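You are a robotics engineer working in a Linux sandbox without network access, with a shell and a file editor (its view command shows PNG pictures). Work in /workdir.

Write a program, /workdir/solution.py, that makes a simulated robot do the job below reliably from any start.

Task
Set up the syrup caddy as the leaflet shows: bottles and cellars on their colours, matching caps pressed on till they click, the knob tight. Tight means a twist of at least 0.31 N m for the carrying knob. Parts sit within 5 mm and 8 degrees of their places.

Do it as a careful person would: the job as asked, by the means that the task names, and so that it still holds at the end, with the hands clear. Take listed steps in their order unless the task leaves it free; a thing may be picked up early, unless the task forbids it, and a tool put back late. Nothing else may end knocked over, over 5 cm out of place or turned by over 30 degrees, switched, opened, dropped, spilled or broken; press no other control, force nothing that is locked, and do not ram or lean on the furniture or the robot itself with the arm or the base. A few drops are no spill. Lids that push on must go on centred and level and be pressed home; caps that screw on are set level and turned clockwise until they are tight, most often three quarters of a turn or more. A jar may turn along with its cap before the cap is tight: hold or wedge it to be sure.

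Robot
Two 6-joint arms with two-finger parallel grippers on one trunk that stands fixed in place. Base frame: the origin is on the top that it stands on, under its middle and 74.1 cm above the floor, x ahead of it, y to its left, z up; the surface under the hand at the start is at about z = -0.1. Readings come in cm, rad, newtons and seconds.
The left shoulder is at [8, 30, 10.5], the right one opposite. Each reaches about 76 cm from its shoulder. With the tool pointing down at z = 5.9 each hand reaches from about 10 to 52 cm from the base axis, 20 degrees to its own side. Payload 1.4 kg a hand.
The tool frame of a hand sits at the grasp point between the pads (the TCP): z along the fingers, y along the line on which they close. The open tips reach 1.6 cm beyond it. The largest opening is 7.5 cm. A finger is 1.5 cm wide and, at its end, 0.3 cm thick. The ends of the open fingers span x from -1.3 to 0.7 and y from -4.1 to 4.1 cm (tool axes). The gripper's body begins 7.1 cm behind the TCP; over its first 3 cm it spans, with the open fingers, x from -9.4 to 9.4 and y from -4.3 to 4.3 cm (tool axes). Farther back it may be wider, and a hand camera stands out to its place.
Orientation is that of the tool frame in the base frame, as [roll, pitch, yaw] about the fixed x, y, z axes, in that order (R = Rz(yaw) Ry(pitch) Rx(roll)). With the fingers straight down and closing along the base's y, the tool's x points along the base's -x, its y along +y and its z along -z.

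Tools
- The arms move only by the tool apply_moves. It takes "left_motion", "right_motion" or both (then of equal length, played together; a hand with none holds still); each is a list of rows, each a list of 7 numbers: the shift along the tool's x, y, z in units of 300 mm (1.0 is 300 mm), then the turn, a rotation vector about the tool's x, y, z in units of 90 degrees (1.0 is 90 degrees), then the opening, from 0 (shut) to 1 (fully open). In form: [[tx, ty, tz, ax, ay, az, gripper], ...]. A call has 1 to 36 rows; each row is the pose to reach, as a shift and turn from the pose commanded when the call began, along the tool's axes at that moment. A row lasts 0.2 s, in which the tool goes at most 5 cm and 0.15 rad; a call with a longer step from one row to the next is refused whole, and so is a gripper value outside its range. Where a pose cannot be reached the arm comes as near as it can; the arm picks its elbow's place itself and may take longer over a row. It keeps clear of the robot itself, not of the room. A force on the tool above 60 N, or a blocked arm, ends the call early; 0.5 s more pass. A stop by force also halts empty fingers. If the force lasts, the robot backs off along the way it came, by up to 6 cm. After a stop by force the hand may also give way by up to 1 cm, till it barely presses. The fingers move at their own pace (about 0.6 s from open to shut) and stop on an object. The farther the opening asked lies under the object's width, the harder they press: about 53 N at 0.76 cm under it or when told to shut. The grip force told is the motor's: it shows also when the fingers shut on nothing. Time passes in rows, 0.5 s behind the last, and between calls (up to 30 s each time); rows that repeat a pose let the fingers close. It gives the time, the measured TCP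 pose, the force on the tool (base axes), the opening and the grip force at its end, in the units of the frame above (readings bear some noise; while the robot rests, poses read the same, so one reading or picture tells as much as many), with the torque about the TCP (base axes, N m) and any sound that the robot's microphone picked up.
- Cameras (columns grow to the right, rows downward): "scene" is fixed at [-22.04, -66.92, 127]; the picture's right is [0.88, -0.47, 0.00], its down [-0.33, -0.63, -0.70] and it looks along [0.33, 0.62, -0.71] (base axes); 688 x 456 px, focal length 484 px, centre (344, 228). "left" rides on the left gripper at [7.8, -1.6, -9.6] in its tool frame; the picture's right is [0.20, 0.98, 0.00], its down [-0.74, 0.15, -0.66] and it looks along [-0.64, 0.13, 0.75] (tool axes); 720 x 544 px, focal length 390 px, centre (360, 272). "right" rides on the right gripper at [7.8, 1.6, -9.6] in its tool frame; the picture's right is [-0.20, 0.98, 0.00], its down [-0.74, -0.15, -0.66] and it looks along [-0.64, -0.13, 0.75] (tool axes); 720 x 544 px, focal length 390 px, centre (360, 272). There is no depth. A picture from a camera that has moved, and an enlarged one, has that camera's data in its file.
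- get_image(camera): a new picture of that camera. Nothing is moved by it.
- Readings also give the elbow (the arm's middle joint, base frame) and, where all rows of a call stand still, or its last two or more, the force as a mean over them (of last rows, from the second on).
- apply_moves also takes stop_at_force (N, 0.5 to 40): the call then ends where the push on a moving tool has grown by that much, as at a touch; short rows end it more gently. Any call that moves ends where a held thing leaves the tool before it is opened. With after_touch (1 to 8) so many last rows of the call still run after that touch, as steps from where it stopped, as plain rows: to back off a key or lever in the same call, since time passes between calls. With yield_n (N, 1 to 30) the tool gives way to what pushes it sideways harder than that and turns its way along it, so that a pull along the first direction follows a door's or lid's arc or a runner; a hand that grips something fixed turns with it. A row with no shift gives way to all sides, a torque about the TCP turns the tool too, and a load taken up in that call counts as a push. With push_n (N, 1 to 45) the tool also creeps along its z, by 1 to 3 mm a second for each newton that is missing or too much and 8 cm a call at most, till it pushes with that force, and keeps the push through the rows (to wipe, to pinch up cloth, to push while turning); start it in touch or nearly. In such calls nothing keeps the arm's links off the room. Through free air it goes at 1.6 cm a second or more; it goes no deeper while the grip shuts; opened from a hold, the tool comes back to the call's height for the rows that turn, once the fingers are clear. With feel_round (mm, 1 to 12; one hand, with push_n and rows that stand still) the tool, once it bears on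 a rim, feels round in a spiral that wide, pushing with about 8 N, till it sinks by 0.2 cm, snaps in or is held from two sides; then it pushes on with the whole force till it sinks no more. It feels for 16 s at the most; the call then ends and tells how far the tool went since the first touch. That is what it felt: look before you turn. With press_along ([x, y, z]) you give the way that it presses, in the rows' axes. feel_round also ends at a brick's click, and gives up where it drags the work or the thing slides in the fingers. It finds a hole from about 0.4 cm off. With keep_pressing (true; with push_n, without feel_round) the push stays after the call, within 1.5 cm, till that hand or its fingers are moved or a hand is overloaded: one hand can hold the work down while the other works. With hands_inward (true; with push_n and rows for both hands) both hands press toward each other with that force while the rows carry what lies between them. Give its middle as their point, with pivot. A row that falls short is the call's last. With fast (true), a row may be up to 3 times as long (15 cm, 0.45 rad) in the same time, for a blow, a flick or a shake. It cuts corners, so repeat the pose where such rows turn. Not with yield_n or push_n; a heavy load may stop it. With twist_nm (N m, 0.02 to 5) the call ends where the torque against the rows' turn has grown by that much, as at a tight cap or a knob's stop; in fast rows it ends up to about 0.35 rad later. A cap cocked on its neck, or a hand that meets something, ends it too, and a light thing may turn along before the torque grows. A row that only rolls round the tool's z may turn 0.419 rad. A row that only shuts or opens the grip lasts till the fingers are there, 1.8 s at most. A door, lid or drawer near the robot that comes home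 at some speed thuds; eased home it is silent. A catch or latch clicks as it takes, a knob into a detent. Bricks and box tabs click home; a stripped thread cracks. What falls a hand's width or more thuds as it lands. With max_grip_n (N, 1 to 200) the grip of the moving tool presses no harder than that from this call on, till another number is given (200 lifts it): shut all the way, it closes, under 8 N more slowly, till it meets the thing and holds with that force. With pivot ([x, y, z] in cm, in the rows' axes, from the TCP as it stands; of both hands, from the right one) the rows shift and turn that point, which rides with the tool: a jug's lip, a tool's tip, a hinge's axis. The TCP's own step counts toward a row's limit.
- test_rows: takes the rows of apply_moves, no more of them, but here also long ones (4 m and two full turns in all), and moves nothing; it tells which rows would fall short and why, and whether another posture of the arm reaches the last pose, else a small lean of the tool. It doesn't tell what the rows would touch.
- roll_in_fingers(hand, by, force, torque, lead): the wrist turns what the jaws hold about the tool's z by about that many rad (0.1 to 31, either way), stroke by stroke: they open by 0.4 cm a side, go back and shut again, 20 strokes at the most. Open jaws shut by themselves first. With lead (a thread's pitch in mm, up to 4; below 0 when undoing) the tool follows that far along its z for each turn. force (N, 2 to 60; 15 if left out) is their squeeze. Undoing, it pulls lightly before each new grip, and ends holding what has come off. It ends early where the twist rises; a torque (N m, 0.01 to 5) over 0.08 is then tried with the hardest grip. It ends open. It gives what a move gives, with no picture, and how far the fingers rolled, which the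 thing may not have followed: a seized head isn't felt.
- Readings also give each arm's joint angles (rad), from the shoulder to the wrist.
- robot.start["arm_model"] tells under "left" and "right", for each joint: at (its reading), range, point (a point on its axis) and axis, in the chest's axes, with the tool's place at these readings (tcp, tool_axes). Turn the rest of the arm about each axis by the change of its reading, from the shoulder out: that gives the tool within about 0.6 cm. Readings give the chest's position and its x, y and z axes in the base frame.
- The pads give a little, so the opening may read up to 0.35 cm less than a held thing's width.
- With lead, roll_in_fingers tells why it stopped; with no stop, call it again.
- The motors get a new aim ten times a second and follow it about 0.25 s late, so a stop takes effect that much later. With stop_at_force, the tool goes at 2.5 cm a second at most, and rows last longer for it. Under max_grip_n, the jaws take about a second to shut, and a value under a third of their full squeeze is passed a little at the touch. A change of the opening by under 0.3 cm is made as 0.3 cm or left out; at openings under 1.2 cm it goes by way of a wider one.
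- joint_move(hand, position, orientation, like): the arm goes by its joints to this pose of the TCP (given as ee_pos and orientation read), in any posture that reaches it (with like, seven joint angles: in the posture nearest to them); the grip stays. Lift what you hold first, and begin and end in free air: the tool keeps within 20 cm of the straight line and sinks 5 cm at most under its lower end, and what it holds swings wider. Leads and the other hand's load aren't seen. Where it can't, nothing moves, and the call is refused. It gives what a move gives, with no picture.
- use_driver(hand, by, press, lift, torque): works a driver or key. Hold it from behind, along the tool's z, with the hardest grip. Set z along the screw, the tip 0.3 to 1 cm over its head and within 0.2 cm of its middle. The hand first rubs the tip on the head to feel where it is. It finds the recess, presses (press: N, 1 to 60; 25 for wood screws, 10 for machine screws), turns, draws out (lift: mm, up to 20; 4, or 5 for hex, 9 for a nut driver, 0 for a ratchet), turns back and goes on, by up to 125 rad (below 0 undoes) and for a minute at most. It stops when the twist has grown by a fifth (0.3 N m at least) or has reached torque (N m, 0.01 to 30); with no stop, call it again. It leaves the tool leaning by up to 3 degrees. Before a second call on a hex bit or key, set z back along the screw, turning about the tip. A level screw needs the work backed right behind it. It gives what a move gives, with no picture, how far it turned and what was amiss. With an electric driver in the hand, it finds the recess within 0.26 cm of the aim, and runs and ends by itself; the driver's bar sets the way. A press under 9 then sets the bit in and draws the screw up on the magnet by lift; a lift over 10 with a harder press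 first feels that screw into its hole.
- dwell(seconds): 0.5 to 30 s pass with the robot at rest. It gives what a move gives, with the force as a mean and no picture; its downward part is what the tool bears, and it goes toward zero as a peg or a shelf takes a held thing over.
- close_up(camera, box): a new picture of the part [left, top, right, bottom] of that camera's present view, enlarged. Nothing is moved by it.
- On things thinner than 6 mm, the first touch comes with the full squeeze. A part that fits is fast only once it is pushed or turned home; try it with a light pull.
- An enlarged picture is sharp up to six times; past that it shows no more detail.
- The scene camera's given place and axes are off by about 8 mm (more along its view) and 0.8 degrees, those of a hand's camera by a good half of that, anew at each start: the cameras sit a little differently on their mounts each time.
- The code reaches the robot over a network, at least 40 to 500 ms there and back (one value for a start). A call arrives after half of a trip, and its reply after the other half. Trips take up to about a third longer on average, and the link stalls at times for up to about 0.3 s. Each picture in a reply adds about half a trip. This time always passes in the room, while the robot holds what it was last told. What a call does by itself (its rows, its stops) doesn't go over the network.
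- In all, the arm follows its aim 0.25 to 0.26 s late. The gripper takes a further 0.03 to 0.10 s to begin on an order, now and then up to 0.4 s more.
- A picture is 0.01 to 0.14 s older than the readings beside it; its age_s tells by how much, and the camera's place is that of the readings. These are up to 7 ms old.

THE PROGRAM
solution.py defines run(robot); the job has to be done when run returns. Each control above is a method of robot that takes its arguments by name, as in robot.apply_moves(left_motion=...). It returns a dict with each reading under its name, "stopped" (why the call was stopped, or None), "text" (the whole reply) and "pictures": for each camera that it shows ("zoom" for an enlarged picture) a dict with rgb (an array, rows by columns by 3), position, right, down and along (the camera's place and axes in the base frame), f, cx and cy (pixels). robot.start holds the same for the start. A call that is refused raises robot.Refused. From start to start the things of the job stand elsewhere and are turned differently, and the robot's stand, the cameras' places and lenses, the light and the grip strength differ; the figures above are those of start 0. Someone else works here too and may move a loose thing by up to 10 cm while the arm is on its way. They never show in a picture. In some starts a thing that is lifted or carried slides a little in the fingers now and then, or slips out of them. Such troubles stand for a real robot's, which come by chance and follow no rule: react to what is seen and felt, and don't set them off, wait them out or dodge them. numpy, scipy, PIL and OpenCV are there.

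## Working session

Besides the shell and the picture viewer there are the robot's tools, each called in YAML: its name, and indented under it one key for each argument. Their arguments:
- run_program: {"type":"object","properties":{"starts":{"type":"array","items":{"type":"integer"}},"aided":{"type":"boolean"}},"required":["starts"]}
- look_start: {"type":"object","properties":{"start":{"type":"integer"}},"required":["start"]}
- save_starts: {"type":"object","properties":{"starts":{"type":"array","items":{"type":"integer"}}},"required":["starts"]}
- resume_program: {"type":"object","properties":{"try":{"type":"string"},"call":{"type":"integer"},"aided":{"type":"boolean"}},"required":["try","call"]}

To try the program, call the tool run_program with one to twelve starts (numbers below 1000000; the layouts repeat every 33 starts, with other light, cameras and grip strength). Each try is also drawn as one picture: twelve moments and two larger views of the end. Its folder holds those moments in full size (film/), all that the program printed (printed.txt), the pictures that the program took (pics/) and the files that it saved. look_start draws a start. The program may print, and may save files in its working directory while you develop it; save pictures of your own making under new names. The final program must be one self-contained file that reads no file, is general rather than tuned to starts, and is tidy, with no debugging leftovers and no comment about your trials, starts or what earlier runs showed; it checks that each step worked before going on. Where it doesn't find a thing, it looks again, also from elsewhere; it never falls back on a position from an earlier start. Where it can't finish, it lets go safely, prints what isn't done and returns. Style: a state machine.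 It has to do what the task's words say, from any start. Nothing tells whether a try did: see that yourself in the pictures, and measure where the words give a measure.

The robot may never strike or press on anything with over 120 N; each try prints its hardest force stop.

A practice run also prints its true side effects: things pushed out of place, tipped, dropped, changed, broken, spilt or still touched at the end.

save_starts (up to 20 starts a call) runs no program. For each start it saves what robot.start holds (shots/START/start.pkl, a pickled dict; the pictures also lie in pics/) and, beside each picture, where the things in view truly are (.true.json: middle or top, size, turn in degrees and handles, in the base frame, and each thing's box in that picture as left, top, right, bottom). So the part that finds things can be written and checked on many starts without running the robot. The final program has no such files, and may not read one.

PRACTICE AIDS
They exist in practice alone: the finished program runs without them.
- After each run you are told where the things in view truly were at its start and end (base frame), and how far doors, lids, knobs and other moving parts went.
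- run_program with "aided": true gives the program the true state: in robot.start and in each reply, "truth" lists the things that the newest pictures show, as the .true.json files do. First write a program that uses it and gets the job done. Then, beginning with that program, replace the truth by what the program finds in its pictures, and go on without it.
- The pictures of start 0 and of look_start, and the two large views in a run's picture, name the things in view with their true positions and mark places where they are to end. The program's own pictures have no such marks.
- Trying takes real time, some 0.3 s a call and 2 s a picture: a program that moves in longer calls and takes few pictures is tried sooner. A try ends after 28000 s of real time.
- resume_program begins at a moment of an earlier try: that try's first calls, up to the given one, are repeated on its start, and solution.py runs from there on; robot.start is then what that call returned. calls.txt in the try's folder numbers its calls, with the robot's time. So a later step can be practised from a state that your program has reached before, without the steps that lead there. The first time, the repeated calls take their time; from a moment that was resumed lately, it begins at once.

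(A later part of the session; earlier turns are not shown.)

```bash
cd /workdir/dev; cat p0_geom.py p1_shapes.py
```

```text
import functools
import itertools
import time

import cv2
import numpy as np
from scipy import ndimage
from scipy.sparse.csgraph import dijkstra
from scipy.spatial import ConvexHull
from scipy.spatial.transform import Rotation

# Lengths are in cm, angles in rad; poses are 4 x 4 matrices.
DEG = np.pi / 180
UP = np.array([0.0, 0.0, 1.0])
HANDS = ("left", "right")


# ---------------------------------------------------------------- geometry

def unit(v):
    v = np.asarray(v, float)
    return v / np.maximum(np.linalg.norm(v, axis=-1, keepdims=True), 1e-12)


def wrap(angle, period=2 * np.pi):
    return (angle + period / 2) % period - period / 2


def shift(x=0.0, y=0.0, z=0.0):
    """A pure translation; the arguments may be arrays."""
    xyz = np.stack(np.broadcast_arrays(x, y, z), -1)
    T = np.broadcast_to(np.eye(4), xyz.shape[:-1] + (4, 4)).copy()
    T[..., :3, 3] = xyz
    return T


def turn(axis, angle):
    """A pure rotation about the x (0), y (1) or z (2) axis; the angle may be an array."""
    c, s = np.cos(angle), np.sin(angle)
    T = np.broadcast_to(np.eye(4), np.shape(c) + (4, 4)).copy()
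    i, j = (axis + 1) % 3, (axis + 2) % 3
    T[..., i, i], T[..., j, j], T[..., i, j], T[..., j, i] = c, c, -s, s
    return T


def from_vector(v):
    """The poses with translation v[:3] and rotation vector v[3:]."""
    v = np.array(v, float)
    T = shift(v[..., 0], v[..., 1], v[..., 2])
    T[..., :3, :3] = Rotation.from_rotvec(v[..., 3:6]).as_matrix()
    return T


def to_vector(T):
    return np.concatenate([T[..., :3, 3], Rotation.from_matrix(T[..., :3, :3]).as_rotvec()], -1)


def small_vector(T):
    """A quicker to_vector for poses that turn only a little."""
    return np.concatenate([T[..., :3, 3], (T[..., (2, 0, 1), (1, 2, 0)] - T[..., (1, 2, 0), (2, 0, 1)]) / 2], -1)


def inverse(T):
    out = np.array(T)
    out[..., :3, :3] = np.swapaxes(T[..., :3, :3], -1, -2)
    out[..., :3, 3] = -np.einsum("...ij,...j->...i", out[..., :3, :3], T[..., :3, 3])
    return out


def apply(T, points):
    points = np.asarray(points, float)
    if points.ndim == 1:
        return T[..., :3, :3] @ points + T[..., :3, 3]
    return points @ np.swapaxes(T[..., :3, :3], -1, -2) + T[..., None, :3, 3]


def adjoint(T):
    """Carries a small motion (shift, turn) from the frame T into its parent frame."""
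    (x, y, z), out = T[:3, 3], np.zeros((6, 6))
    out[:3, :3] = out[3:, 3:] = T[:3, :3]
    out[:3, 3:] = np.array([[0, -z, y], [z, 0, -x], [-y, x, 0]]) @ T[:3, :3]
    return out


def spread(shifts, turns_in_degrees):
    """The covariance of a pose that is uncertain by so much along and about its axes."""
    return np.diag(np.r_[np.broadcast_to(shifts, 3), np.broadcast_to(turns_in_degrees, 3) * DEG] ** 2)


def lean_of(T):
    return np.arccos(np.clip(T[2, 2], -1, 1))


def yaw_of(T):
    return np.arctan2(T[1, 0], T[0, 0])


def upright(T, z):
    """The pose stood upright at this height."""
    return shift(T[0, 3], T[1, 3], z) @ turn(2, yaw_of(T))


def hand_turn(yaw, tilt):
    """Fingers down, swung forward by tilt towards the heading yaw; they close level."""
    return turn(2, yaw) @ turn(1, np.pi - np.asarray(tilt))


def read_pose(reply, hand):
    T = shift(*reply[hand + "_ee_pos"])
    T[:3, :3] = Rotation.from_euler("xyz", reply[hand + "_orientation"]).as_matrix()
    return T


# -------------------------------------------------------------- kinematics

class Chain:
    """One arm: base yaw, shoulder, elbow, wrist pitch, wrist yaw and roll."""

    def __init__(self, start, hand):
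        model = start["arm_model"][hand]
        at, point = np.array(model["at"]), np.array(model["point"]) + start["chest position"]
        axes = np.array(model["tool_axes"])
        tcp = np.array(model["tcp"]) + start["chest position"]
        self.foot = np.r_[point[0, :2], 0.0]
        self.shoulder = np.array([np.linalg.norm(point[1, :2] - point[0, :2]), 0.0, point[1, 2]])
        self.upper = np.linalg.norm(point[3] - point[1])
        self.fore = np.linalg.norm(point[4] - point[3])
        self.bend = np.arccos(unit(point[3] - point[1]) @ unit(point[4] - point[3])) - at[3]
        self.wrist = (point[5] - point[4]) @ axes[2]
        self.tool = np.array([(tcp - point[6]) @ axes[0], 0.0, (tcp - point[5]) @ axes[2]])
        span = np.array(model["range"])
        self.high = np.array([2.4, span[1, 1], span[3, 1], span[4, 1], np.ptp(span[5]) / 2, span[6, 1]])
        self.low = np.array([-2.4, span[1, 0], 0.12 - self.bend, span[4, 0], -self.high[4], span[6, 0]])

    def frames(self, q):
        """The frames at the shoulder, elbow, wrist pitch, wrist centre and tool."""
        q = np.moveaxis(np.asarray(q, float), -1, 0)
        shoulder = shift(*self.foot) @ turn(2, q[0]) @ shift(*self.shoulder) @ turn(1, q[1])
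        elbow = shoulder @ shift(z=self.upper) @ turn(1, q[2] + self.bend)
        pitch = elbow @ shift(z=self.fore) @ turn(1, q[3] - self.bend)
        centre = pitch @ shift(z=self.wrist) @ turn(0, q[4])
        return shoulder, elbow, pitch, centre, centre @ turn(2, q[5]) @ shift(*self.tool)

    def forward(self, q):
        return self.frames(q)[-1]

    def solve(self, T):
        """The joints for tool poses; out of reach gives an elbow angle below its limit."""
        centre = apply(T, -self.tool) - self.foot
        yaw = np.arctan2(centre[..., 1], centre[..., 0])
        R = (turn(2, -yaw) @ T)[..., :3, :3]
        pitch = np.arctan2(R[..., 0, 2], R[..., 2, 2]) % (2 * np.pi)
        side = -np.arcsin(np.clip(R[..., 1, 2], -1, 1))
        roll = np.arctan2(R[..., 1, 0], R[..., 1, 1])
        x = np.hypot(centre[..., 0], centre[..., 1]) - self.shoulder[0] - self.wrist * np.sin(pitch)
        z = centre[..., 2] - self.shoulder[2] - self.wrist * np.cos(pitch)
        cosine = (x * x + z * z - self.upper ** 2 - self.fore ** 2) / (2 * self.upper * self.fore)
        fold = np.arccos(np.clip(cosine, -1, 1))
        lift = np.arctan2(x, z) - np.arctan2(self.fore * np.sin(fold), self.upper + self.fore * np.cos(fold))
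        elbow = fold - self.bend - np.maximum(cosine - 1, 0)
        return np.stack([yaw, lift, elbow, pitch - lift - fold + self.bend, side, roll], -1)

    def room(self, q):
        """How far the joints are from their nearest limit."""
        return np.minimum(q - self.low, self.high - q).min(-1)
from p0_geom import *  # DEV


# ------------------------------------------------------------------ shapes

# How the colour changes across an edge, from outside a painted face to inside it.
TINT = {None: (0, 0, 0), "red": (0.9, -0.7, -0.3), "green": (-1.0, 0.8, 0.2), "blue": (-0.7, -0.3, 1.0),
        "yellow": (0.55, 0.45, -1.0), "black": (-0.58, -0.58, -0.58), "white": (0.58, 0.58, 0.58)}
# Hue, its tolerance and the least saturation of the paints.
PAINT = {"red": (358, 17, 0.4), "yellow": (48, 13, 0.5), "green": (143, 35, 0.22), "blue": (222, 20, 0.3)}

# The caddy's frame is at the foot of its post, on top of its base; its slot lies towards +y.
BASE_HEIGHT = 1.2
POST_TOP, POST_SHOULDER = 13.3, 11.8
SLOT_Y, SLOT_TOP = 7.7, 1.35
SPOTS = {"green": (6.0, 3.1), "blue": (-6.0, 3.1), "red": (6.0, -3.1), "yellow": (-6.0, -3.1),
         "black": (0.0, 4.0), "white": (0.0, -4.0)}
SHORT_SPACER, LONG_SPACER, PLATE_HUB, PLATE_THICKNESS, BOTTLE_HEIGHT = 2.6, 6.1, 3.2, 0.4, 9.6
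TRAY_FLOOR, TRAY_RIBS = 0.4, 1.3


def circle(n):
    angle = (np.arange(n) + 0.5) * 2 * np.pi / n
    return np.stack([np.cos(angle), np.sin(angle), np.zeros(n)], 1)


class Solid:
    """A convex body; round holes along z let the sight through."""

    def __init__(self, corners, holes=()):
        self.corners, self.holes = np.array(corners, float), holes
        self.hull = ConvexHull(self.corners)
        self.planes = np.unique(self.hull.equations.round(4), axis=0)

    @classmethod
    def box(cls, xs, ys, zs, holes=()):
        return cls(list(itertools.product(xs, ys, zs)), holes)

    @classmethod
    def lathe(cls, *profile):
        return cls(np.vstack([circle(12) * r * 1.02 + UP * z for r, z in profile]))

    def distance(self, points):
        return (points @ self.planes[:, :3].T + self.planes[:, 3]).max(-1)

    def hides(self, eye, points, grow):
        """Whether the body, grown by so much, lies between the eye and each point."""
        start = points @ self.planes[:, :3].T + self.planes[:, 3] - grow
        rate = (eye - points) @ self.planes[:, :3].T
        cross = -start / np.where(np.abs(rate) < 1e-9, 1e-9, rate)
        enter = np.where(rate < -1e-9, cross, 0.0).max(1)
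        leave = np.where(rate >= -1e-9, cross, 1.0).min(1)
        hidden = enter < leave
        for x, y, radius in self.holes:
            ends = [points + t[:, None] * (eye - points) for t in (enter, np.maximum(enter, leave))]
            hidden &= np.maximum(*[np.hypot(p[:, 0] - x, p[:, 1] - y) for p in ends]) > radius - grow
        return hidden

    def skin(self, spacing):
        """The corners, and points about so far apart over the surface."""
        points = []
        for a, b, c in self.corners[self.hull.simplices]:
            n = int(2 * max(np.linalg.norm(side) for side in (b - a, c - a, c - b)) / spacing) + 1
            points += [a + (b - a) * i / n + (c - a) * j / n for i in range(n + 1) for j in range(n + 1 - i)]
        points = np.array(points)
        cells = np.round(points / spacing)
        order = np.argsort(np.linalg.norm(points / spacing - cells, axis=1))
        return np.vstack([self.corners, points[order][np.unique(cells[order], axis=0, return_index=True)[1]]])


class Shape:
    """What a thing looks like (its edges and painted faces) and the room it takes."""

    def __init__(self, *solids, symmetry=0.0):
        self.solids, self.symmetry = solids, symmetry
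        self.corners = np.vstack([solid.corners for solid in solids])
        self.low, self.high = self.corners.min(0), self.corners.max(0)
        self.middle = (self.low + self.high) / 2
        self.reach = np.linalg.norm(self.corners - self.middle, axis=1).max()
        self.edges, self.flanks, self.faces, self.clues = [], [], [], []

    def add_edge(self, points, along, outward, tint, facing):
        """An edge; facing 1 or -1 keeps only its near or its far part."""
        size = np.ones((len(points), 1))
        self.edges.append(np.hstack([points, along * size, outward * size, TINT[tint] * size, facing * size]))
        return self

    def ring(self, r, z, tint=None, at=(0, 0), outward=(1, 0), facing=0, n=36, clue=False):
        radial = circle(n)
        if clue:
            self.clue(None, r, z, at)
        return self.add_edge(np.r_[at, z] + r * radial, np.cross(UP, radial),
                             outward[0] * radial + outward[1] * UP, tint, facing)

    def line(self, a, b, outward, tint=None, facing=0, n=8):
        steps, along = (np.arange(n)[:, None] + 1.0) / (n + 1), np.subtract(b, a)
        return self.add_edge(a + steps * along, unit(along), unit(outward), tint, facing)

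    def frame(self, half_x, half_y, z, tint=None, y=0.0, n=(8, 8)):
        for s in (-1, 1):
            self.line((-half_x, y + s * half_y, z), (half_x, y + s * half_y, z), (0, s, 0), tint, n=n[0])
            self.line((s * half_x, y - half_y, z), (s * half_x, y + half_y, z), (s, 0, 0), tint, n=n[1])
        return self

    def flank(self, r0, z0, r1, z1, tint=None, n=6):
        """The two outlines of a cone or cylinder."""
        steps = (np.arange(n) + 0.5) / n
        self.flanks.append((r0 + steps * (r1 - r0), z0 + steps * (z1 - z0), (r1 - r0) / (z1 - z0), tint))
        return self

    def face(self, paint, r, z, at=(0, 0)):
        self.faces.append((paint, np.r_[at, z] + r * circle(12)))
        return self

    def clue(self, paint, r, z, at=(0, 0)):
        """What to search the table for: a level ring or, with a paint, the near side of a band."""
        self.clues.append(((paint, r, z), np.r_[at, 0.0]))
        return self

    def outline(self, eye):
        """Points on the edges as seen from the eye, with their direction, outward normal and tint."""
        rows = np.vstack(self.edges)
        level = np.cross(rows[:, 3:6], UP)
        level *= np.where((level * rows[:, 6:9]).sum(1) < -1e-6, -1, 1)[:, None]
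        rows = [rows[rows[:, 12] * ((eye - rows[:, :3]) * level).sum(1) >= 0, :12]]
        away, bearing = np.hypot(eye[0], eye[1]), np.arctan2(eye[1], eye[0])
        for r, z, slope, tint in self.flanks:
            cosine = (r[0] + slope * (eye[2] - z[0])) / max(away, 1e-6)
            for side in (-1, 1) if abs(cosine) < 0.9 else ():
                radial = turn(2, bearing + side * np.arccos(cosine))[:3, 0]
                rest = np.r_[unit(slope * radial + UP), unit(radial - slope * UP), TINT[tint]]
                rows.append(np.hstack([np.outer(r, radial) + np.outer(z, UP), np.tile(rest, (len(r), 1))]))
        return np.vstack(rows)

    def hides(self, eye, points, grow):
        rays, to_middle = unit(points - eye), self.middle - eye
        close = to_middle @ to_middle - (rays @ to_middle) ** 2 < (self.reach + 0.5) ** 2
        hidden = np.zeros(len(points), bool)
        if close.any():
            hidden[close] = np.any([solid.hides(eye, points[close], grow) for solid in self.solids], 0)
        return hidden

    def distance(self, points):
        return np.min([solid.distance(points) for solid in self.solids], 0)

    @functools.lru_cache(maxsize=None)
    def skin(self, spacing=1.1):
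        points = np.vstack([solid.skin(spacing) for solid in self.solids])
        return points[self.distance(points) > -0.05]


def caddy_shape():
    shape = Shape(Solid.box((-9.5, 9.5), (-6.7, 6.7), (-BASE_HEIGHT, 0)),
                  Solid.box((-0.6, 0.6), (-0.6, 0.6), (0, POST_SHOULDER)),
                  Solid.lathe((0.39, POST_SHOULDER), (0.39, POST_TOP)),
                  Solid.box((-3.4, 3.4), (SLOT_Y - 0.54, SLOT_Y + 0.54), (-BASE_HEIGHT, SLOT_TOP)),
                  symmetry=2 * np.pi)
    for colour, at in SPOTS.items():
        shape.ring(2.183 if colour in PAINT else 1.44, 0, colour, at, n=40 if colour in PAINT else 24)
        if colour in PAINT:
            shape.face(colour, 1.5, 0, at).clue(colour, 0, 0, at)
    for x, y in itertools.product((-0.58, 0.58), repeat=2):
        shape.line((x, y, 5), (x, y, POST_SHOULDER), (x, y, 0), n=6)
    shape.frame(3.12, 0.28, SLOT_TOP, "black", SLOT_Y, (10, 2)).frame(3.39, 0.535, SLOT_TOP, "white", SLOT_Y, (10, 2))
    return shape.flank(0.38, POST_SHOULDER + 0.1, 0.38, POST_TOP - 0.2, n=3)


def spacer_shape(height):
    shape = Shape(Solid.lathe((1.29, 0), (1.29, height - 0.05)))
    shape.ring(1.265, height, "white", clue=True).ring(0.91, height - 0.09, "black", clue=True)
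    return shape.flank(1.3, 0.1, 1.3, height - 0.1, n=int(2 * height) + 1).ring(1.3, 0.03, facing=1)


def plate_shape():
    holes = [(*at, 2.43 if colour in PAINT else 1.63) for colour, at in SPOTS.items()]
    shape = Shape(Solid.box((-9.2, 9.2), (-6.3, 6.3), (0, PLATE_THICKNESS), holes),
                  Solid.lathe((1.3, PLATE_THICKNESS), (1.3, PLATE_HUB)), symmetry=np.pi)
    for x, y, r in holes:
        shape.ring(r, PLATE_THICKNESS, at=(x, y), n=32 if r > 2 else 24, clue=True)
    shape.frame(9.2, 6.3, PLATE_THICKNESS, n=(20, 14))
    return shape.frame(0.62, 0.62, PLATE_HUB, "black", n=(4, 4)).ring(1.3, PLATE_HUB, n=16)


def cellar_shape():
    shape = Shape(Solid.lathe((1.5, 0), (1.5, 5.55)), Solid.lathe((1.35, 5.55), (1.35, 6.76), (0.8, 7.37)))
    shape.ring(0.8, 7.37, n=24, clue=True).ring(1.35, 6.76, clue=True).ring(1.35, 5.55, facing=1)
    shape.ring(1.5, 5.55, clue=True).flank(1.35, 5.6, 1.35, 6.7, n=3)
    return shape.flank(1.5, 0.2, 1.5, 5.4, n=12).ring(1.5, 0.03, facing=1, n=24)


def knob_shape():
    shape = Shape(Solid.lathe((1.3, 0), (1.3, 1.87)), Solid.lathe((1.8, 1.87), (1.8, 3.38), (1.3, 3.88)))
    shape.ring(1.3, 3.88, clue=True).ring(1.8, 3.38, facing=1).ring(1.8, 3.38, "red", facing=-1, clue=True)
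    shape.ring(1.8, 1.87, facing=1).ring(1.3, 0, "red", facing=1)
    shape.flank(1.8, 1.87, 1.8, 3.38, "red").flank(1.3, 0, 1.3, 1.8, "red").flank(1.8, 3.38, 1.3, 3.88, "red", n=2)
    return shape.face("red", 0.9, 3.9).face("red", 1.85, 2.6).clue("red", 0, 3.0)


def bottle_shape(colour):
    shape = Shape(Solid.lathe((2.3, 0), (2.3, 6.8), (1.45, 8.1)), Solid.lathe((1.45, 8.1), (1.45, 9.55)))
    shape.ring(2.34, 6.61, colour, outward=(0.01, 1), facing=1, n=56)
    shape.ring(2.34, 3.5, colour, outward=(0.01, -1), facing=1, n=56).flank(2.34, 3.5, 2.34, 6.6, colour, n=10)
    shape.ring(1.455, 9.57, clue=True, n=24).ring(1.15, 9.57, n=16).flank(1.455, 8.2, 1.455, 9.3, n=3)
    return shape.face(colour, 2.36, 3.85).face(colour, 2.36, 6.25).clue(colour, 2.34, 3.9).clue(colour, 2.34, 6.2)


def cap_shape(colour):
    shape = Shape(Solid.lathe((1.9, 0), (1.9, 1.56), (0.57, 1.96)), Solid.lathe((0.57, 1.96), (0.3, 3.28)))
    shape.ring(1.9, 1.56, facing=1, n=48).ring(1.9, 1.56, colour, facing=-1, n=48, clue=True)
    shape.ring(1.9, 0, colour, facing=1, n=48).ring(0.3, 3.28, n=12)
    shape.flank(1.925, 0.1, 1.925, 1.5, colour, n=4).flank(0.57, 1.96, 0.3, 3.28, n=4)
    return shape.face(colour, 1.4, 1.75).face(colour, 1.96, 0.8).clue(colour, 0, 1.3)


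def sign_shape():
    shape = Shape(Solid.box((-3, 3), (-0.2, 0.2), (0, 7.5)), symmetry=np.pi)
    for s in (-1, 1):
        y = 0.2 * s
        shape.line((-3, y, 7.5), (3, y, 7.5), (0, s, 0), "white", n=14)
        shape.line((2.98 * s, -0.2, 7.5), (2.98 * s, 0.2, 7.5), (s, 0, 0), "white", n=2)
        shape.line((-3, y, 6.5), (3, y, 6.5), (0, 0.01 * s, 1), "white", facing=1, n=14)
        for x in (-2.98, 2.98):
            shape.line((x, y, 1.2), (x, y, 6.4), (x, 0, 0), n=7)
        shape.faces.append(("red", np.linspace((-2.5, 1.1 * y, 7), (2.5, 1.1 * y, 7), 8)))
    for x in np.linspace(-2.6, 2.6, 7):
        shape.clue("red", 0.2, 7.0, (x, 0))
    return shape


# A finger's sections in the tool frame: z, its front and back along x, and its thickness.
FINGER = ((1.6, 0.5, -0.75, 0.27), (-1.35, 0.72, -3.0, 0.75), (-5.4, 0.9, -6.2, 2.45), (-7.5, 0.9, -9.5, 2.6))
FULL_OPENING = 7.5


@functools.lru_cache(maxsize=None)
def hand_shape(opening):
    """The gripper's body and its fingers."""
    solids = [Solid.box((-9.4, 1.2), (-4.3, 4.3), (-9.0, -6.2))]
    for side, sections in itertools.product((-1, 1), zip(FINGER, FINGER[1:])):
        solids.append(Solid([(x, side * (opening / 2 + y), z) for z, front, back, thick in sections
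                             for x in (front, back) for y in (0, thick)]))
    return Shape(*solids)
```

```bash
cd /workdir/dev; cat p2_vision.py p3_calib.py
```

```text
from p1_shapes import *  # DEV


# ------------------------------------------------------------------ vision

def camera_pose(picture):
    T = shift(*picture["position"])
    u, _, vt = np.linalg.svd(np.array([picture[axis] for axis in ("right", "down", "along")]).T)
    T[:3, :3] = u @ vt
    return T


class Fit:
    """A shape's pose in a camera's frame, and how well the picture bears it out."""

    def __init__(self, pose, seen=0, matched=0, paint=1.0, rows=None):
        self.pose, self.seen, self.matched, self.paint, self.rows = pose, seen, matched, paint, rows
        self.quality = matched / max(seen, 1) * min(1.0, paint / 0.6)


class View:
    """A picture, and the fitting of shapes to its edges. Poses here are in the camera's frame."""

    def __init__(self, picture):
        self.rgb = picture["rgb"]
        self.f, self.centre = picture["f"], np.array([picture["cx"], picture["cy"]]) - 0.5
        self.size = np.array(self.rgb.shape[1::-1])
        self.layers = {}

    def layer(self, blur):
        if blur not in self.layers:
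            self.layers[blur] = cv2.GaussianBlur(self.rgb.astype(np.float32), (0, 0), blur)
        return self.layers[blur]

    def project(self, points):
        return points[..., :2] / np.maximum(points[..., 2:], 0.1) * self.f + self.centre

    def free(self, blocker):
        """A mask of the picture that is 1 where the blocker does not hide the view."""
        u, v = np.meshgrid(*[np.arange(3.5, size, 8) for size in self.size])
        rays = np.c_[(np.c_[u.ravel(), v.ravel()] - self.centre) / self.f, np.ones(u.size)]
        mask = self.visible(40 * rays, [blocker]).reshape(u.shape).astype(np.float32)
        return cv2.resize(cv2.erode(mask, np.ones((3, 3))), tuple(self.size))

    def inside(self, uv, border=3):
        return ((uv > border) & (uv < self.size - 1 - border)).all(-1)

    def sample(self, uv, blur=0.8):
        flat = uv.reshape(-1, uv.shape[-2], 2).astype(np.float32)
        colours = cv2.remap(self.layer(blur), flat, None, cv2.INTER_LINEAR, borderMode=cv2.BORDER_REPLICATE)
        return colours.reshape(uv.shape[:-1] + (3,))

    def visible(self, points, blockers, own=None):
        """Which of these points show; own is the (shape, pose) that they lie on."""
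        clear = self.inside(self.project(points)) & (points[:, 2] > 2)
        for shape, pose, grow in list(blockers) + ([(*own, -0.06)] if own else []):
            if clear.any():
                local = inverse(pose)
                clear[clear] = ~shape.hides(local[:3, 3], apply(local, points[clear]), grow)
        return clear

    def outline(self, shape, pose, blockers):
        rows = shape.outline(inverse(pose)[:3, 3])
        return rows[self.visible(apply(pose, rows[:, :3]), blockers, (shape, pose))]

    def trace(self, rows, pose):
        """The edge points in the picture, with their directions along and across."""
        uv = self.project(apply(pose, rows[:, :3]))
        along = unit(self.project(apply(pose, rows[:, :3] + 0.01 * rows[:, 3:6])) - uv)
        across = along[..., ::-1] * (-1, 1)
        outward = self.project(apply(pose, rows[:, :3] + 0.01 * rows[:, 6:9])) - uv
        return uv, along, across * np.where((across * outward).sum(-1) < 0, -1, 1)[..., None]

    @staticmethod
    def contrast(inner, outer, tint):
        step = inner - outer
        return np.where(tint.any(-1), (step * tint).sum(-1), np.sqrt((step * step).sum(-1)))

    def search(self, shape, pose, blockers, offsets, step):
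        """The poses among pose @ offsets (about step cm apart) whose edges agree best with the picture."""
        rows = self.outline(shape, pose, blockers)
        if len(rows) < 8:
            return [pose]
        rows = rows[np.linspace(0, len(rows) - 1, min(len(rows), 90)).astype(int)]
        pixels = step * self.f / np.linalg.norm(apply(pose, shape.middle))
        blur = 0.8 * 2 ** int(np.clip(np.round(np.log2(pixels / 2.0)), 0, 3))
        poses = pose @ offsets
        _, along, across = self.trace(rows, pose)
        uv = self.project(apply(poses, rows[:, :3]))
        inner, outer, ahead, behind = (self.sample(uv + d * blur, blur) for d in (-across, across, along, -along))
        normal, tangent = self.contrast(inner, outer, rows[:, 9:]), np.linalg.norm(ahead - behind, axis=-1)
        floor = 2.0 + 0.03 * (inner + outer).sum(-1) / 3
        score = (np.maximum(normal - 0.7 * tangent, 0) / (np.abs(normal) + floor) * self.inside(uv)).mean(1)
        best = []
        for _ in range(3):
            k = score.argmax()
            best.append(poses[k])
            score[np.abs(uv - uv[k]).max((1, 2)) < 2.2 * pixels] = -1
        return best

    def find_edges(self, rows, pose, reach):
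        """The strongest edge within reach pixels of each point."""
        uv, along, across = self.trace(rows, pose)
        steps = np.arange(-reach - 1, reach + 1.1, 0.5)
        line = uv[:, None] + steps[:, None] * across[:, None]
        before, middle, after = (self.sample(line + k * along[:, None]) for k in (-1.2, 0, 1.2))
        colour = (before + middle + after) / 3
        strength = self.contrast(colour[:, :-2], colour[:, 2:], rows[:, None, 9:])
        steps = steps[1:-1]
        peak = (strength[:, 1:-1] >= strength[:, :-2]) & (strength[:, 1:-1] >= strength[:, 2:])
        k = (np.sqrt(np.maximum(strength[:, 1:-1], 0)) * peak * np.exp(-0.5 * (steps[1:-1] / reach) ** 2)).argmax(1) + 1
        i = np.arange(len(k))
        a, b, c = strength[i, k - 1], strength[i, k], strength[i, k + 1]
        offset = steps[k] + 0.5 * np.clip(0.5 * (a - c) / np.minimum(a - 2 * b + c, -1e-6), -1, 1)
        sideways = np.linalg.norm(after[i, k + 1] - before[i, k + 1], axis=1) / 2.4
        clean = peak[i, k - 1] & (b > 2.5 + 0.02 * colour[i, k + 1].mean(1)) & (b > 1.7 * sideways)
        return uv + offset[:, None] * across, across, clean

    def fit(self, shape, pose, blockers, covariance, expected=None, reach=4.0):
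        """Refine a pose on the edges; the covariance tells how far it may lie from the expected one."""
        expected = pose if expected is None else expected
        scale = self.f / np.linalg.norm(apply(pose, shape.middle))
        noise = 0.45 + 0.008 * scale
        prior = np.zeros((7, 7))
        prior[:6, :6], prior[6, 6] = np.linalg.inv(covariance), (0.5 * noise) ** -2
        swell = 0.0
        for stage, window in enumerate((reach * noise * 1.6, 4.0 * noise, 3.0 * noise)):
            if stage < 2:
                rows = self.outline(shape, pose, blockers)
            if len(rows) < 8:
                return Fit(pose)
            edge, across, clean = self.find_edges(rows, pose, window)
            for _ in range(3):
                points = apply(pose, rows[:, :3])
                miss = ((self.project(points) - edge) * across).sum(1) + swell
                pull = np.c_[across, -(across * points[:, :2]).sum(1) / points[:, 2]] * self.f / points[:, 2:]
                pull = pull @ pose[:3, :3]
                slope = np.c_[pull, np.cross(rows[:, :3], pull), np.ones(len(rows))]
                weight = clean / (1 + (miss / (0.25 * window)) ** 2) / noise ** 2
                state = np.r_[to_vector(inverse(expected) @ pose), swell]
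                change = -np.linalg.solve(slope.T @ (weight[:, None] * slope) + prior,
                                          slope.T @ (weight * miss) + prior @ state)
                pose, swell = pose @ from_vector(change[:6]), swell + change[6]
        miss += slope @ change
        matched = clean & (np.abs(miss) < 1.3 * noise)
        system = np.c_[slope[:, 6], slope[:, :6], miss] * np.sqrt(weight)[:, None]
        system = np.vstack([system, np.r_[1, np.zeros(6), swell] * np.sqrt(prior[6, 6])])
        return Fit(pose, len(rows), matched.sum(), self.painted(shape, pose, blockers),
                   np.linalg.qr(system, mode="r")[1:7, 1:])

    def locate(self, shape, pose, blockers, covariance, offsets, step):
        """Search round a pose, then refine the best candidates."""
        fits = [self.fit(shape, start, blockers, covariance, pose)
                for start in self.search(shape, pose, blockers, offsets, step)]
        most = max(fit.seen for fit in fits)
        return max(fits, key=lambda fit: fit.quality * min(1.0, fit.seen / (0.8 * most + 1)))

    def painted(self, shape, pose, blockers):
        """The share of the shape's painted faces that shows the right colour."""
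        hits = []
        for paint, points in shape.faces:
            points = apply(pose, points + 0.01 * UP)
            points = points[self.visible(points, blockers, (shape, pose))]
            if len(points):
                hits.append(has_paint(self.sample(self.project(points)[None]), paint)[0])
        return np.concatenate(hits).mean() if hits else 1.0


def has_paint(rgb, paint):
    hue, saturation, value = np.moveaxis(cv2.cvtColor(rgb / 255, cv2.COLOR_RGB2HSV), -1, 0)
    middle, tolerance, least = PAINT[paint]
    return (np.abs(wrap(hue - middle, 360)) < tolerance) & (saturation > least) & (value > 0.1)


def grid(step, x=0.0, y=0.0, z=0.0, pitch=0.0, yaw=0.0, lever=5.0, about=(0, 0, 0)):
    """Pose offsets up to these bounds, about step cm apart for points at the lever's distance."""
    axes = [np.arange(-np.floor(bound / size + 0.5), np.floor(bound / size + 0.5) + 1) * size
            for bound, size in zip((x, y, z, 0, pitch, yaw), [step] * 3 + [step / lever] * 3)]
    offsets = from_vector(np.stack(np.meshgrid(*axes), -1).reshape(-1, 6))
    return shift(*about) @ offsets @ inverse(shift(*about))
from p2_vision import *  # DEV


# ------------------------------------------------------------- calibration

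class ArmModel:
    """Where an arm's tool and camera truly are for given motor readings; z = 0 is the table top."""

    # Joint offsets, camera mount, arm base, sag per N m and play: what to expect, and how surely.
    USUAL = np.r_[np.zeros(14), 0.2, np.r_[0, -0.8, 0, 0.05, 0.11, 0.22, 1.1, -0.08, 0, 0, 0, -0.04, -0.03] * DEG]
    DOUBT = np.r_[np.r_[0.5, 0.4, 0.8, 2.5, 1.5, 3.0] * DEG, [0.6] * 3, [0.45 * DEG] * 3, [0.7] * 3, [0.45 * DEG] * 3,
                  np.r_[0.03, 0.05, 0.12, 0.35, [0.03] * 6] * DEG]

    def __init__(self, start, hand):
        self.chain = Chain(start, hand)
        self.mount = inverse(read_pose(start, hand)) @ camera_pose(start["pictures"][hand])
        self.errors = self.USUAL.copy()

    def load(self, q):
        """The torques (N m) that the arm's own weight puts on its joints."""
        frames = self.chain.frames(q)
        at = [frame[..., :3, 3] for frame in frames]
        centres = [(at[k] + at[k + 1]) / 2 for k in range(3)] + [at[3], apply(frames[4], (-3.6, 0, -9))]
        torque = np.zeros(np.shape(q))
        for k, axis in enumerate((1, 1, 1, 0)):
            for mass, centre in zip((1.5, 1.0, 0.47, 0.4, 0.6)[k:], centres[k:]):
                torque[..., k + 1] += (np.cross(centre - at[k], -0.0981 * mass * UP) * frames[k][..., :3, axis]).sum(-1)
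        return torque

    def bend(self, q, lag, errors):
        """How far the joints truly are from their readings."""
        sag = np.zeros(errors.shape[:-1] + (6,))
        sag[..., 1:5] = errors[..., 18:22]
        return errors[..., :6] + sag * self.load(q) + errors[..., 22:28] * np.tanh(lag / 0.002)

    def base(self, errors):
        return shift(*self.chain.foot) @ from_vector(errors[..., 12:18]) @ shift(*-self.chain.foot)

    def frames(self, q, lag=0.0):
        base = self.base(self.errors)
        return [base @ frame for frame in self.chain.frames(q + self.bend(q, lag, self.errors))]

    def tool(self, q, lag=0.0):
        return self.frames(q, lag)[-1]

    def eye(self):
        """The camera in the tool frame."""
        return self.mount @ from_vector(self.errors[6:12])

    def joints_for(self, T):
        """The readings at which the tool is truly at T."""
        true = self.chain.solve(inverse(self.base(self.errors)) @ T)
        return true - self.bend(true - self.errors[:6], 0.0, self.errors)

    def room(self, q):
        return np.minimum(self.chain.room(q), self.chain.room(q + self.errors[:6]))

    def cameras(self, q, lag):
        """The camera's poses at these readings, and how they move with each of the errors."""
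        errors = self.errors + np.vstack([np.zeros(28), 1e-5 * np.eye(28)])
        q, lag = q[:, None], lag[:, None]
        poses = (self.base(errors) @ self.chain.forward(q + self.bend(q, lag, errors))
                 @ self.mount @ from_vector(errors[:, 6:12]))
        return poses[:, 0], small_vector(inverse(poses[:, :1]) @ poses[:, 1:]).swapaxes(1, 2) / 1e-5


class Landmark:
    """The place of a thing for as long as it rests."""

    def __init__(self, pose, covariance):
        self.pose, self.expected, self.covariance = pose, pose, covariance


class Shot:
    """A hand camera's picture, with the arm's readings and the landmarks found in it."""

    def __init__(self, picture, model, aim, opening):
        self.view, self.model, self.opening = View(picture), model, round(opening, 1)
        self.q = model.chain.solve(camera_pose(picture) @ inverse(model.mount))
        self.lag = aim - self.q
        self.sightings = {}
        self.slip = np.eye(4)   # how the camera stood off the calibration in this one picture

    def camera(self):
        return self.model.tool(self.q, self.lag) @ self.model.eye()

    def own_hand(self):
        return hand_shape(self.opening), inverse(self.model.eye()), 0.2

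    def correction(self):
        """Takes true poses near this view to those that the calibration will report there."""
        return self.camera() @ inverse(self.camera() @ self.slip)


class Calibration:
    """Adjusts both arms' errors and the landmarks to all that the hand cameras have seen."""

    VIEW_NOISE = spread(0.04, 0.08)
    SHAPE_NOISE = spread(0.015, 0.1)

    def __init__(self, start):
        self.models = {hand: ArmModel(start, hand) for hand in HANDS}
        self.shots = []
        self.adjust(robust=False)

    def soften(self, fit):
        """A fit's evidence, less the part that flaws of the shape could account for."""
        slope = fit.rows[:, :6]
        return np.linalg.solve(np.linalg.cholesky(np.eye(6) + slope @ self.SHAPE_NOISE @ slope.T), fit.rows)

    def add(self, shot, fits):
        """fits maps landmarks to their fits in the shot."""
        if fits and not shot.sightings:
            self.shots.append(shot)
        shot.sightings.update({mark: [inverse(fit.pose), self.soften(fit), 1.0] for mark, fit in fits.items()})
        for k in range(3 if fits else 0):
            self.adjust(robust=k > 1)

    def doubt(self, shot, mark):
        """The covariance of a landmark's pose as this shot should show it."""
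        cameras, motions = shot.model.cameras(shot.q[None], shot.lag[None])
        by_camera = -adjoint(inverse(mark.pose) @ cameras[0])
        slope = np.zeros((6, len(self.covariance)))
        slope[:, self.columns[shot.model]] = by_camera @ motions[0]
        rest = by_camera @ self.VIEW_NOISE @ by_camera.T
        if mark in self.columns:
            slope[:, self.columns[mark]] = np.eye(6)
        else:
            rest = rest + mark.covariance
        return slope @ self.covariance @ slope.T + rest

    def surprise(self, fit, pose, covariance):
        """How unlikely (chi squared) a fit is for a thing that was expected at the pose."""
        rows = self.soften(fit)
        off = rows[:, :6] @ to_vector(inverse(fit.pose) @ pose) + rows[:, 6]
        return off @ np.linalg.solve(np.eye(6) + rows[:, :6] @ covariance @ rows[:, :6].T, off)

    def adjust(self, robust):
        marks = list(dict.fromkeys(mark for shot in self.shots for mark in shot.sightings))
        self.columns = {model: np.arange(28) + 28 * k for k, model in enumerate(self.models.values())}
        self.columns.update({mark: np.arange(6) + 56 + 6 * k for k, mark in enumerate(marks)})
        size = 56 + 6 * len(marks)
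        normal, gradient, slips = np.zeros((size, size)), np.zeros(size), []
        for mark in marks:
            cols, sureness = self.columns[mark], np.linalg.inv(mark.covariance)
            normal[np.ix_(cols, cols)] = sureness
            gradient[cols] = sureness @ to_vector(inverse(mark.expected) @ mark.pose)
        for model in self.models.values():
            own, shots = self.columns[model], [shot for shot in self.shots if shot.model is model]
            normal[own, own] = model.DOUBT ** -2
            gradient[own] = (model.errors - model.USUAL) / model.DOUBT ** 2
            if not shots:
                continue
            cameras, motions = model.cameras(np.array([s.q for s in shots]), np.array([s.lag for s in shots]))
            for shot, camera, motion in zip(shots, cameras, motions):
                by_camera, by_marks, miss = self.linearise(camera, shot.sightings, robust)
                system = np.c_[by_camera @ motion, by_marks, miss]
                weighted = np.linalg.solve(np.eye(len(miss)) + by_camera @ self.VIEW_NOISE @ by_camera.T, system)
                cols = np.concatenate([own] + [self.columns[mark] for mark in shot.sightings])
                normal[np.ix_(cols, cols)] += system[:, :-1].T @ weighted[:, :-1]
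                gradient[cols] += system[:, :-1].T @ weighted[:, -1]
                slips.append((shot, cols, -self.VIEW_NOISE @ by_camera.T @ weighted))
        self.covariance = np.linalg.inv(normal)
        change = -self.covariance @ gradient
        for model in self.models.values():
            model.errors = model.errors + change[self.columns[model]]
        for mark in marks:
            mark.pose = mark.pose @ from_vector(change[self.columns[mark]])
        for shot, cols, slip in slips:
            shot.slip = from_vector(slip @ np.r_[change[cols], 1])

    def linearise(self, camera, sightings, robust):
        count = 6 * len(sightings)
        by_camera, by_marks, miss = np.zeros((count, 6)), np.zeros((count, count)), np.zeros(count)
        unturn = inverse(camera)
        for k, (mark, sighting) in enumerate(sightings.items()):
            unfit, rows, _ = sighting
            pose = unturn @ mark.pose
            off = rows[:, :6] @ small_vector(unfit @ pose) + rows[:, 6]
            slope = -rows[:, :6] @ adjoint(inverse(pose))
            if robust:
                misfit = off @ np.linalg.solve(np.eye(6) + slope @ self.VIEW_NOISE @ slope.T, off)
                sighting[2] = (1 + misfit / 15) ** -0.5
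            part = slice(6 * k, 6 * k + 6)
            by_camera[part], by_marks[part, part], miss[part] = (sighting[2] * x for x in (slope, rows[:, :6], off))
        return by_camera, by_marks, miss
```

```bash
cd /workdir/dev; cat p4_scene.py; cat probe4.py; cat common.py
```

```text
from p3_calib import *  # DEV


# --------------------------------------------------------------- the scene

class Thing:
    """One part of the caddy. Its landmark is None while it is held or not found."""

    def __init__(self, name, shape, rest=TRAY_FLOOR, unevenness=(0.03, 0.15)):
        self.name, self.shape, self.rest, self.unevenness = name, shape, rest, unevenness
        self.mark, self.placed = None, False

    @property
    def pose(self):
        return self.mark.pose

    def rests_at(self, pose, shifted, turned, unevenness=None):
        """From now on it is expected at the pose, give or take so many cm and degrees on the level."""
        height, lean = unevenness or self.unevenness
        self.mark = Landmark(pose, spread((shifted, shifted, height), (lean, lean, turned)))


class Chart:
    """What several shots show on level planes over the table."""

    STEP, CORNER, SIZE = 0.17, np.array([8.0, -66.0]), (330, 750)

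    def __init__(self, shots):
        self.shots, self.maps = [(shot, shot.view.free(shot.own_hand())) for shot in shots], {}
        self.xy = np.moveaxis(np.indices(self.SIZE), 0, -1) * self.STEP + self.CORNER

    def blur(self, image, cm):
        return cv2.GaussianBlur(image, (0, 0), cm / self.STEP)

    def ring_response(self, image, r):
        """How well the image's edges run round each point at this radius."""
        dy, dx = np.gradient(self.blur(image, 0.7 * self.STEP), axis=(0, 1))
        power = (dx * dx + dy * dy).sum(-1) + (1.5 + 0.007 * image.sum(-1)) ** 2
        offset = np.arange(-int(r / self.STEP) - 2, int(r / self.STEP) + 3)
        place = offset[None] + 1j * offset[:, None]
        ring = np.exp(-(np.abs(place) - r / self.STEP) ** 2 / 0.8)
        ring = ring / ring.sum() * np.exp(2j * np.angle(place))
        return (cv2.filter2D((dx * dx - dy * dy).sum(-1) / power, -1, ring.real)
                + cv2.filter2D(2 * (dx * dy).sum(-1) / power, -1, ring.imag))

    def clue_map(self, clue):
        if clue not in self.maps:
            paint, r, z = clue
            total, weights = np.zeros((2,) + self.SIZE, np.float32)
            for shot, free in self.shots:
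                camera = shot.camera()
                xy = self.xy + r * unit(camera[:2, 3] - self.xy) if paint and r else self.xy
                unturn = inverse(camera)
                points = xy @ unturn[:3, :2].T + unturn[:3, 2] * z + unturn[:3, 3]
                uv = shot.view.project(points).astype(np.float32)
                pixel = (points * points).sum(-1) / (shot.view.f * max(camera[2, 3] - z, 1.0))
                weight = cv2.remap(free, uv, None, cv2.INTER_LINEAR) * np.minimum(0.15 / pixel, 1) ** 2
                if weight.max() < 0.1:
                    continue
                part = ndimage.find_objects((weight > 0.03).astype(int))[0]
                image = shot.view.sample(uv[part])
                if min(image.shape[:2]) > 8:
                    response = has_paint(image, paint).astype(np.float32) if paint else self.ring_response(image, r)
                    total[part] += weight[part] * cv2.dilate(response, np.ones((3, 3)))
                    weights[part] += weight[part]
            mean = total / (weights + 0.15)
            if paint:
                mean = self.blur(mean ** 2, 0.2) - self.blur(mean ** 2, 2.0) if r else self.blur(mean ** 2, 0.7)
            self.maps[clue] = mean
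        return self.maps[clue]

    def candidates(self, shape, z, taken, count=5):
        """The most likely poses of a shape that stands at this height, outside the taken circles."""
        best, heading = np.full(self.SIZE, -1.0, np.float32), np.zeros(self.SIZE)
        for yaw in np.arange(0, max(shape.symmetry, 0.01), 3 * DEG):
            score = 0
            for (paint, r, height), at in shape.clues:
                row, column = apply(turn(2, yaw), at)[:2] / self.STEP
                score += cv2.warpAffine(self.clue_map((paint, r, round(z + height, 2))),
                                        np.array([[1, 0, -column], [0, 1, -row]]), self.SIZE[::-1])
            heading[score > best], best = yaw, np.maximum(best, score)
        poses = []
        for centre, radius in taken:
            best[np.linalg.norm(self.xy - centre, axis=-1) < radius] = -1
        for _ in range(count):
            k = np.unravel_index(best.argmax(), self.SIZE)
            if best[k] > 0.12 * len(shape.clues):
                poses.append(shift(*self.xy[k], z) @ turn(2, heading[k]))
            best[np.linalg.norm(self.xy - self.xy[k], axis=-1) < 1.5] = -1
        return poses


class Scene:
    """The things on the table, kept up to date from the shots."""

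    GOOD = 0.55     # the share of a shape's edges that has to show

    def __init__(self, start):
        self.calibration = Calibration(start)
        things = [Thing("caddy", caddy_shape(), BASE_HEIGHT, (0.02, 0.05)),
                  Thing("guide plate", plate_shape(), TRAY_RIBS, (0.25, 2.0))]
        things += [Thing(colour + " cap", cap_shape(colour)) for colour in PAINT]
        things += [Thing(colour + " bottle", bottle_shape(colour)) for colour in PAINT]
        things += [Thing("knob", knob_shape()), Thing("sign", sign_shape(), unevenness=(0.05, 2.0)),
                   Thing("short spacer", spacer_shape(SHORT_SPACER)), Thing("long spacer", spacer_shape(LONG_SPACER)),
                   Thing("black cellar", cellar_shape()), Thing("white cellar", cellar_shape())]
        self.things = {thing.name: thing for thing in things}
        self.caddy, self.plate = things[:2]
        self.caddy.placed = True

    def resting(self):
        return [thing for thing in self.things.values() if thing.mark]

    def assembly(self):
        return [thing for thing in self.resting() if thing.placed]

    def blockers(self, shot, skip=None, extra=()):
        unturn = inverse(shot.camera())
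        return [shot.own_hand(), *extra] + [(thing.shape, unturn @ thing.pose, 0.12)
                                            for thing in self.resting() if thing is not skip]

    def match(self, shot, thing, pose, covariance, reach, extra=(), rise=0.0):
        """Fit a thing near a pose (in the table's frame); None if too little of it can show there."""
        view, shape = shot.view, thing.shape
        pose = inverse(shot.camera()) @ pose
        distance = np.linalg.norm(apply(pose, shape.middle))
        if distance > 55 or not view.inside(view.project(apply(pose, shape.corners))).any():
            return None
        blockers = self.blockers(shot, thing, extra)
        if len(view.outline(shape, pose, blockers)) < 30:
            return None
        step = max(2.0 * distance / view.f, reach / 8)
        yaw = min(3 * np.sqrt(covariance[5, 5]), 0.2) if shape.symmetry else 0
        offsets = grid(step, reach, reach, rise, yaw=yaw, lever=shape.high[0])
        fit = view.locate(shape, pose, blockers, covariance, offsets, step)
        return fit if fit.seen >= 25 else None

    def observe(self, shot, things=None, extra=()):
        """Find known things in a shot and learn from them; gives the fits of those that should show."""
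        fits, accepted = {}, {}
        for thing in self.resting() if things is None else things:
            doubt = self.calibration.doubt(shot, thing.mark)
            reach = np.clip(2.5 * np.sqrt(doubt[0, 0] + doubt[1, 1]) + 0.2, 0.35, 1.5)
            fit = self.match(shot, thing, thing.pose, doubt + spread((0.15, 0.15, 0.02), 0.15), reach, extra)
            if fit is None:
                continue
            fits[thing] = fit
            if fit.quality > self.GOOD:
                expected = inverse(shot.camera()) @ thing.pose
                moved = np.linalg.norm((inverse(expected) @ fit.pose)[:2, 3]) > 0.2
                if moved and self.calibration.surprise(fit, expected, doubt) > 30:
                    trace("renewed", thing.name, (inverse(expected) @ fit.pose)[:3, 3], fit.quality)  # DEV
                    if fit.quality < 0.7 or fit.seen < 50:
                        continue
                    thing.rests_at(thing.pose, 0.5, 3)
                accepted[thing.mark] = fit
        self.calibration.add(shot, accepted)
        return fits

    def support(self, thing, pose, shots):
        """How well the shots bear out that the thing is at about this pose, and the pose they give."""
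        height, lean = thing.unevenness
        covariance = spread((0.5, 0.5, height + 0.15), (lean + 0.5, lean + 0.5, 3))
        fits = [(shot, self.match(shot, thing, pose, covariance, 0.6)) for shot in shots]
        fits = [(shot.camera() @ fit.pose, fit) for shot, fit in fits if fit]
        weights = np.array([fit.seen * fit.quality ** 3 for _, fit in fits])
        if weights.sum() < 1:
            return 0.0, pose
        mean = weights @ np.array([to_vector(inverse(pose) @ place) for place, _ in fits]) / weights.sum()
        score = sum(fit.seen * fit.quality for _, fit in fits) / (sum(fit.seen for _, fit in fits) + 30)
        return score, pose @ from_vector(mean)

    def find(self, thing, chart, heights=None):
        """Search the chart for a thing; gives its pose or None."""
        taken = [(other.pose[:2, 3], other.shape.high[1] + min(thing.shape.high[1], 1.0))
                 for other in self.resting() if other is not thing and not (other.placed and thing.placed)]
        shots = [shot for shot, _ in chart.shots]
        results = [(*self.support(thing, pose, shots), z) for z in heights or [thing.rest]
                   for pose in chart.candidates(thing.shape, z, taken)]
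        trace("find", thing.name, [(round(r[0], 2), r[1][:2, 3].round(1).tolist()) for r in results])  # DEV
        score, pose, z = max(results, key=lambda result: result[0], default=(0, None, 0))
        return upright(pose, z) if score > 0.5 else None

    def sight_caddy(self, shot):
        """Find the bare caddy in one shot, however poorly the arm is known, and learn from it."""
        caddy, view, camera = self.caddy, shot.view, shot.camera()
        best = Fit(None)
        for pose in Chart([shot]).candidates(caddy.shape, BASE_HEIGHT, [], 3):
            fit = Fit(inverse(camera) @ pose)
            for reach in (22, 12, 5):
                fit = view.fit(caddy.shape, fit.pose, [shot.own_hand()], spread(3, 8), reach=reach)
            best = fit if fit.seen >= 100 and fit.quality > best.quality else best
        trace("sight caddy", best.quality, best.seen)  # DEV
        if best.quality < 0.65 or lean_of(camera @ best.pose) > 15 * DEG:
            return False
        if not caddy.mark or self.calibration.surprise(best, inverse(camera) @ caddy.pose,
                                                       self.calibration.doubt(shot, caddy.mark)) > 30:
            trace("new caddy mark", (camera @ best.pose)[:3, 3])  # DEV
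            caddy.rests_at(upright(camera @ best.pose, BASE_HEIGHT), 5, 15)
        self.calibration.add(shot, {caddy.mark: best})
        return True

    def brightness(self, thing, shots):
        """How light the near side of a cellar looks."""
        levels = []
        for shot in shots:
            camera = shot.camera()
            bearing = np.arctan2(*(camera[:2, 3] - thing.pose[:2, 3])[::-1])
            side = [(1.55 * np.cos(bearing + a), 1.55 * np.sin(bearing + a), z)
                    for a in (-0.6, -0.3, 0, 0.3, 0.6) for z in (1.5, 2.5, 3.5, 4.5)]
            points = apply(inverse(camera), thing.pose[:3, 3] + side)
            points = points[shot.view.visible(points, self.blockers(shot, thing))]
            if len(points):
                levels.extend(shot.view.sample(shot.view.project(points)[None])[0].mean(1))
        return np.median(levels) if levels else 0.0

    def search_table(self, things, shots):
        """Search the shots for things that are not known, and learn from those that are found."""
        chart, found = Chart(shots), []
        for thing in things:
            pose = self.find(thing, chart)
            if pose is not None:
                thing.rests_at(pose, 0.4, 3)
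                found.append(thing)
        dark, light = self.things["black cellar"], self.things["white cellar"]
        if dark in things and light in things:
            if not (dark.mark and light.mark):
                dark.mark = light.mark = None
            elif self.brightness(dark, shots) > self.brightness(light, shots):
                dark.mark, light.mark = light.mark, dark.mark
            trace("cellars", [self.brightness(t, shots) for t in (dark, light) if t.mark])  # DEV
        for shot in shots:
            self.observe(shot, [thing for thing in found if thing.mark])

    def unsettle(self, shifted=0.15, turned=1.0, motion=np.eye(4)):
        """The caddy was touched: it and all on it may have moved a little, or by this motion."""
        for thing in self.assembly():
            thing.rests_at(motion @ thing.pose, shifted, turned, None if thing is self.caddy else (0.05, 0.5))
import pickle
def run(robot):
    np.set_printoptions(precision=2,suppress=True,linewidth=200)
    st=robot.start; C={h:Chain(st,h) for h in HANDS}; cmd={h:read_pose(st,h) for h in HANDS}; log=[]; pics=[]; op={h:1 for h in HANDS}
    def path(h,G,s=3):
        q0,q1=C[h].solve(cmd[h]),C[h].solve(G); n=1
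        assert C[h].room(q1)>0,q1
        while True:
            Ts=C[h].forward(np.linspace(q0,q1,n+1)); D=np.array([to_vector(d) for d in inverse(Ts[:-1])@Ts[1:]])
            if np.linalg.norm(D[:,:3],axis=1).max()<s and np.linalg.norm(D[:,3:],axis=1).max()<.145: return Ts[1:]
            n+=1
    def play(h,Ts,**kw):
        rows=[[*map(float,to_vector(inverse(cmd[h])@T)/np.r_[[30]*3,[np.pi/2]*3]),op[h]] for T in Ts]
        r=robot.apply_moves(**{h+'_motion':rows},**kw); cmd[h]=Ts[-1]
        return r
    def show(tag,r,full=False):
        M=read_pose(r,h); lag=C[h].solve(cmd[h])-C[h].solve(M); log.append((tag,cmd[h],{k:v for k,v in r.items() if k!='pictures'}))
        print(tag,'t',r['t'],'pos',M[:3,3],'read-cmd',M[:3,3]-cmd[h][:3,3],'lag',lag/DEG,'F',r[h+'_force'],r[h+'_ft_torque'],r['stopped'])
        if full: print('   ',[l for l in r['text'].split('\n') if not l.startswith(('left','right','chest','t:'))])
    def pic(h,r):
        g=robot.get_image(camera=h)['pictures'][h]; pics.append((h,r[h+'_gripper_width'],dict(g,rgb=cv2.imencode('.png',g['rgb'])[1])))
    for h,P in(('left',(22,6)),('right',(22,2))):
        s=1 if h=='left' else -1; home=shift(30,30*s,22)@hand_turn(0,.4)
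        play(h,path(h,home)); yaw=np.arctan2(P[1]-30*s,P[0]-6)
        play(h,path(h,shift(*P,22)@hand_turn(yaw,.4)))
        r=play(h,path(h,shift(*P,6)@hand_turn(yaw,0))); pic(h,r)
        for o in(.7,.4,.15,0):
            op[h]=o; r=play(h,[cmd[h]]*3); pic(h,r)
        if h=='right':
          for tilt in(0,.45):
            G=shift(*P,0)@hand_turn(yaw,tilt); play(h,path(h,shift(z=5)@G))
            for z in(3,2,1.5,1,.5,0,-.5,-1,-2):
                r=play(h,path(h,shift(z=z)@G,.5)); show(f'tilt{tilt} z{z}',r)
                if r[h+'_force'][2]>25: break
            show('up',play(h,path(h,shift(z=3)@G,1)))
            r=play(h,path(h,shift(z=-1)@G,.3),stop_at_force=8); show('stop8',r,1); cmd[h]=read_pose(r,h)
            d=(G[:3,:3].T@-UP).tolist()
            for n in(10,30):
                try: r=play(h,[cmd[h]]*12,push_n=n,press_along=d)
                except robot.Refused as e: print('refused',e); r=play(h,[cmd[h]]*12,push_n=n)
                show(f'push{n}',r,1)
            show('stand',play(h,[cmd[h]]*3)); 
            show('up',play(h,path(h,shift(z=4)@cmd[h],1)))
            G2=shift(z=5)@G; r=robot.joint_move(hand=h,position=G2[:3,3].tolist(),orientation=Rotation.from_matrix(G2[:3,:3]).as_euler('xyz').tolist()); cmd[h]=G2; show('joint_move',r)
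        play(h,path(h,shift(*P,22)@hand_turn(yaw,.4))); play(h,path(h,home))
    pickle.dump(dict(log=log,pics=pics),open('probe.pkl','wb'))
import json,glob,pickle,numpy as np
def truth(s):
    d={}
    for c in ['scene','left','right']:
        for t in json.load(open(f'/workdir/shots/{s}/pics/000_{c}.true.json'))['things']:
            if 'size' in t: d[t['name']]=t
    return d
def start(s): return pickle.load(open(f'/workdir/shots/{s}/start.pkl','rb'))
```

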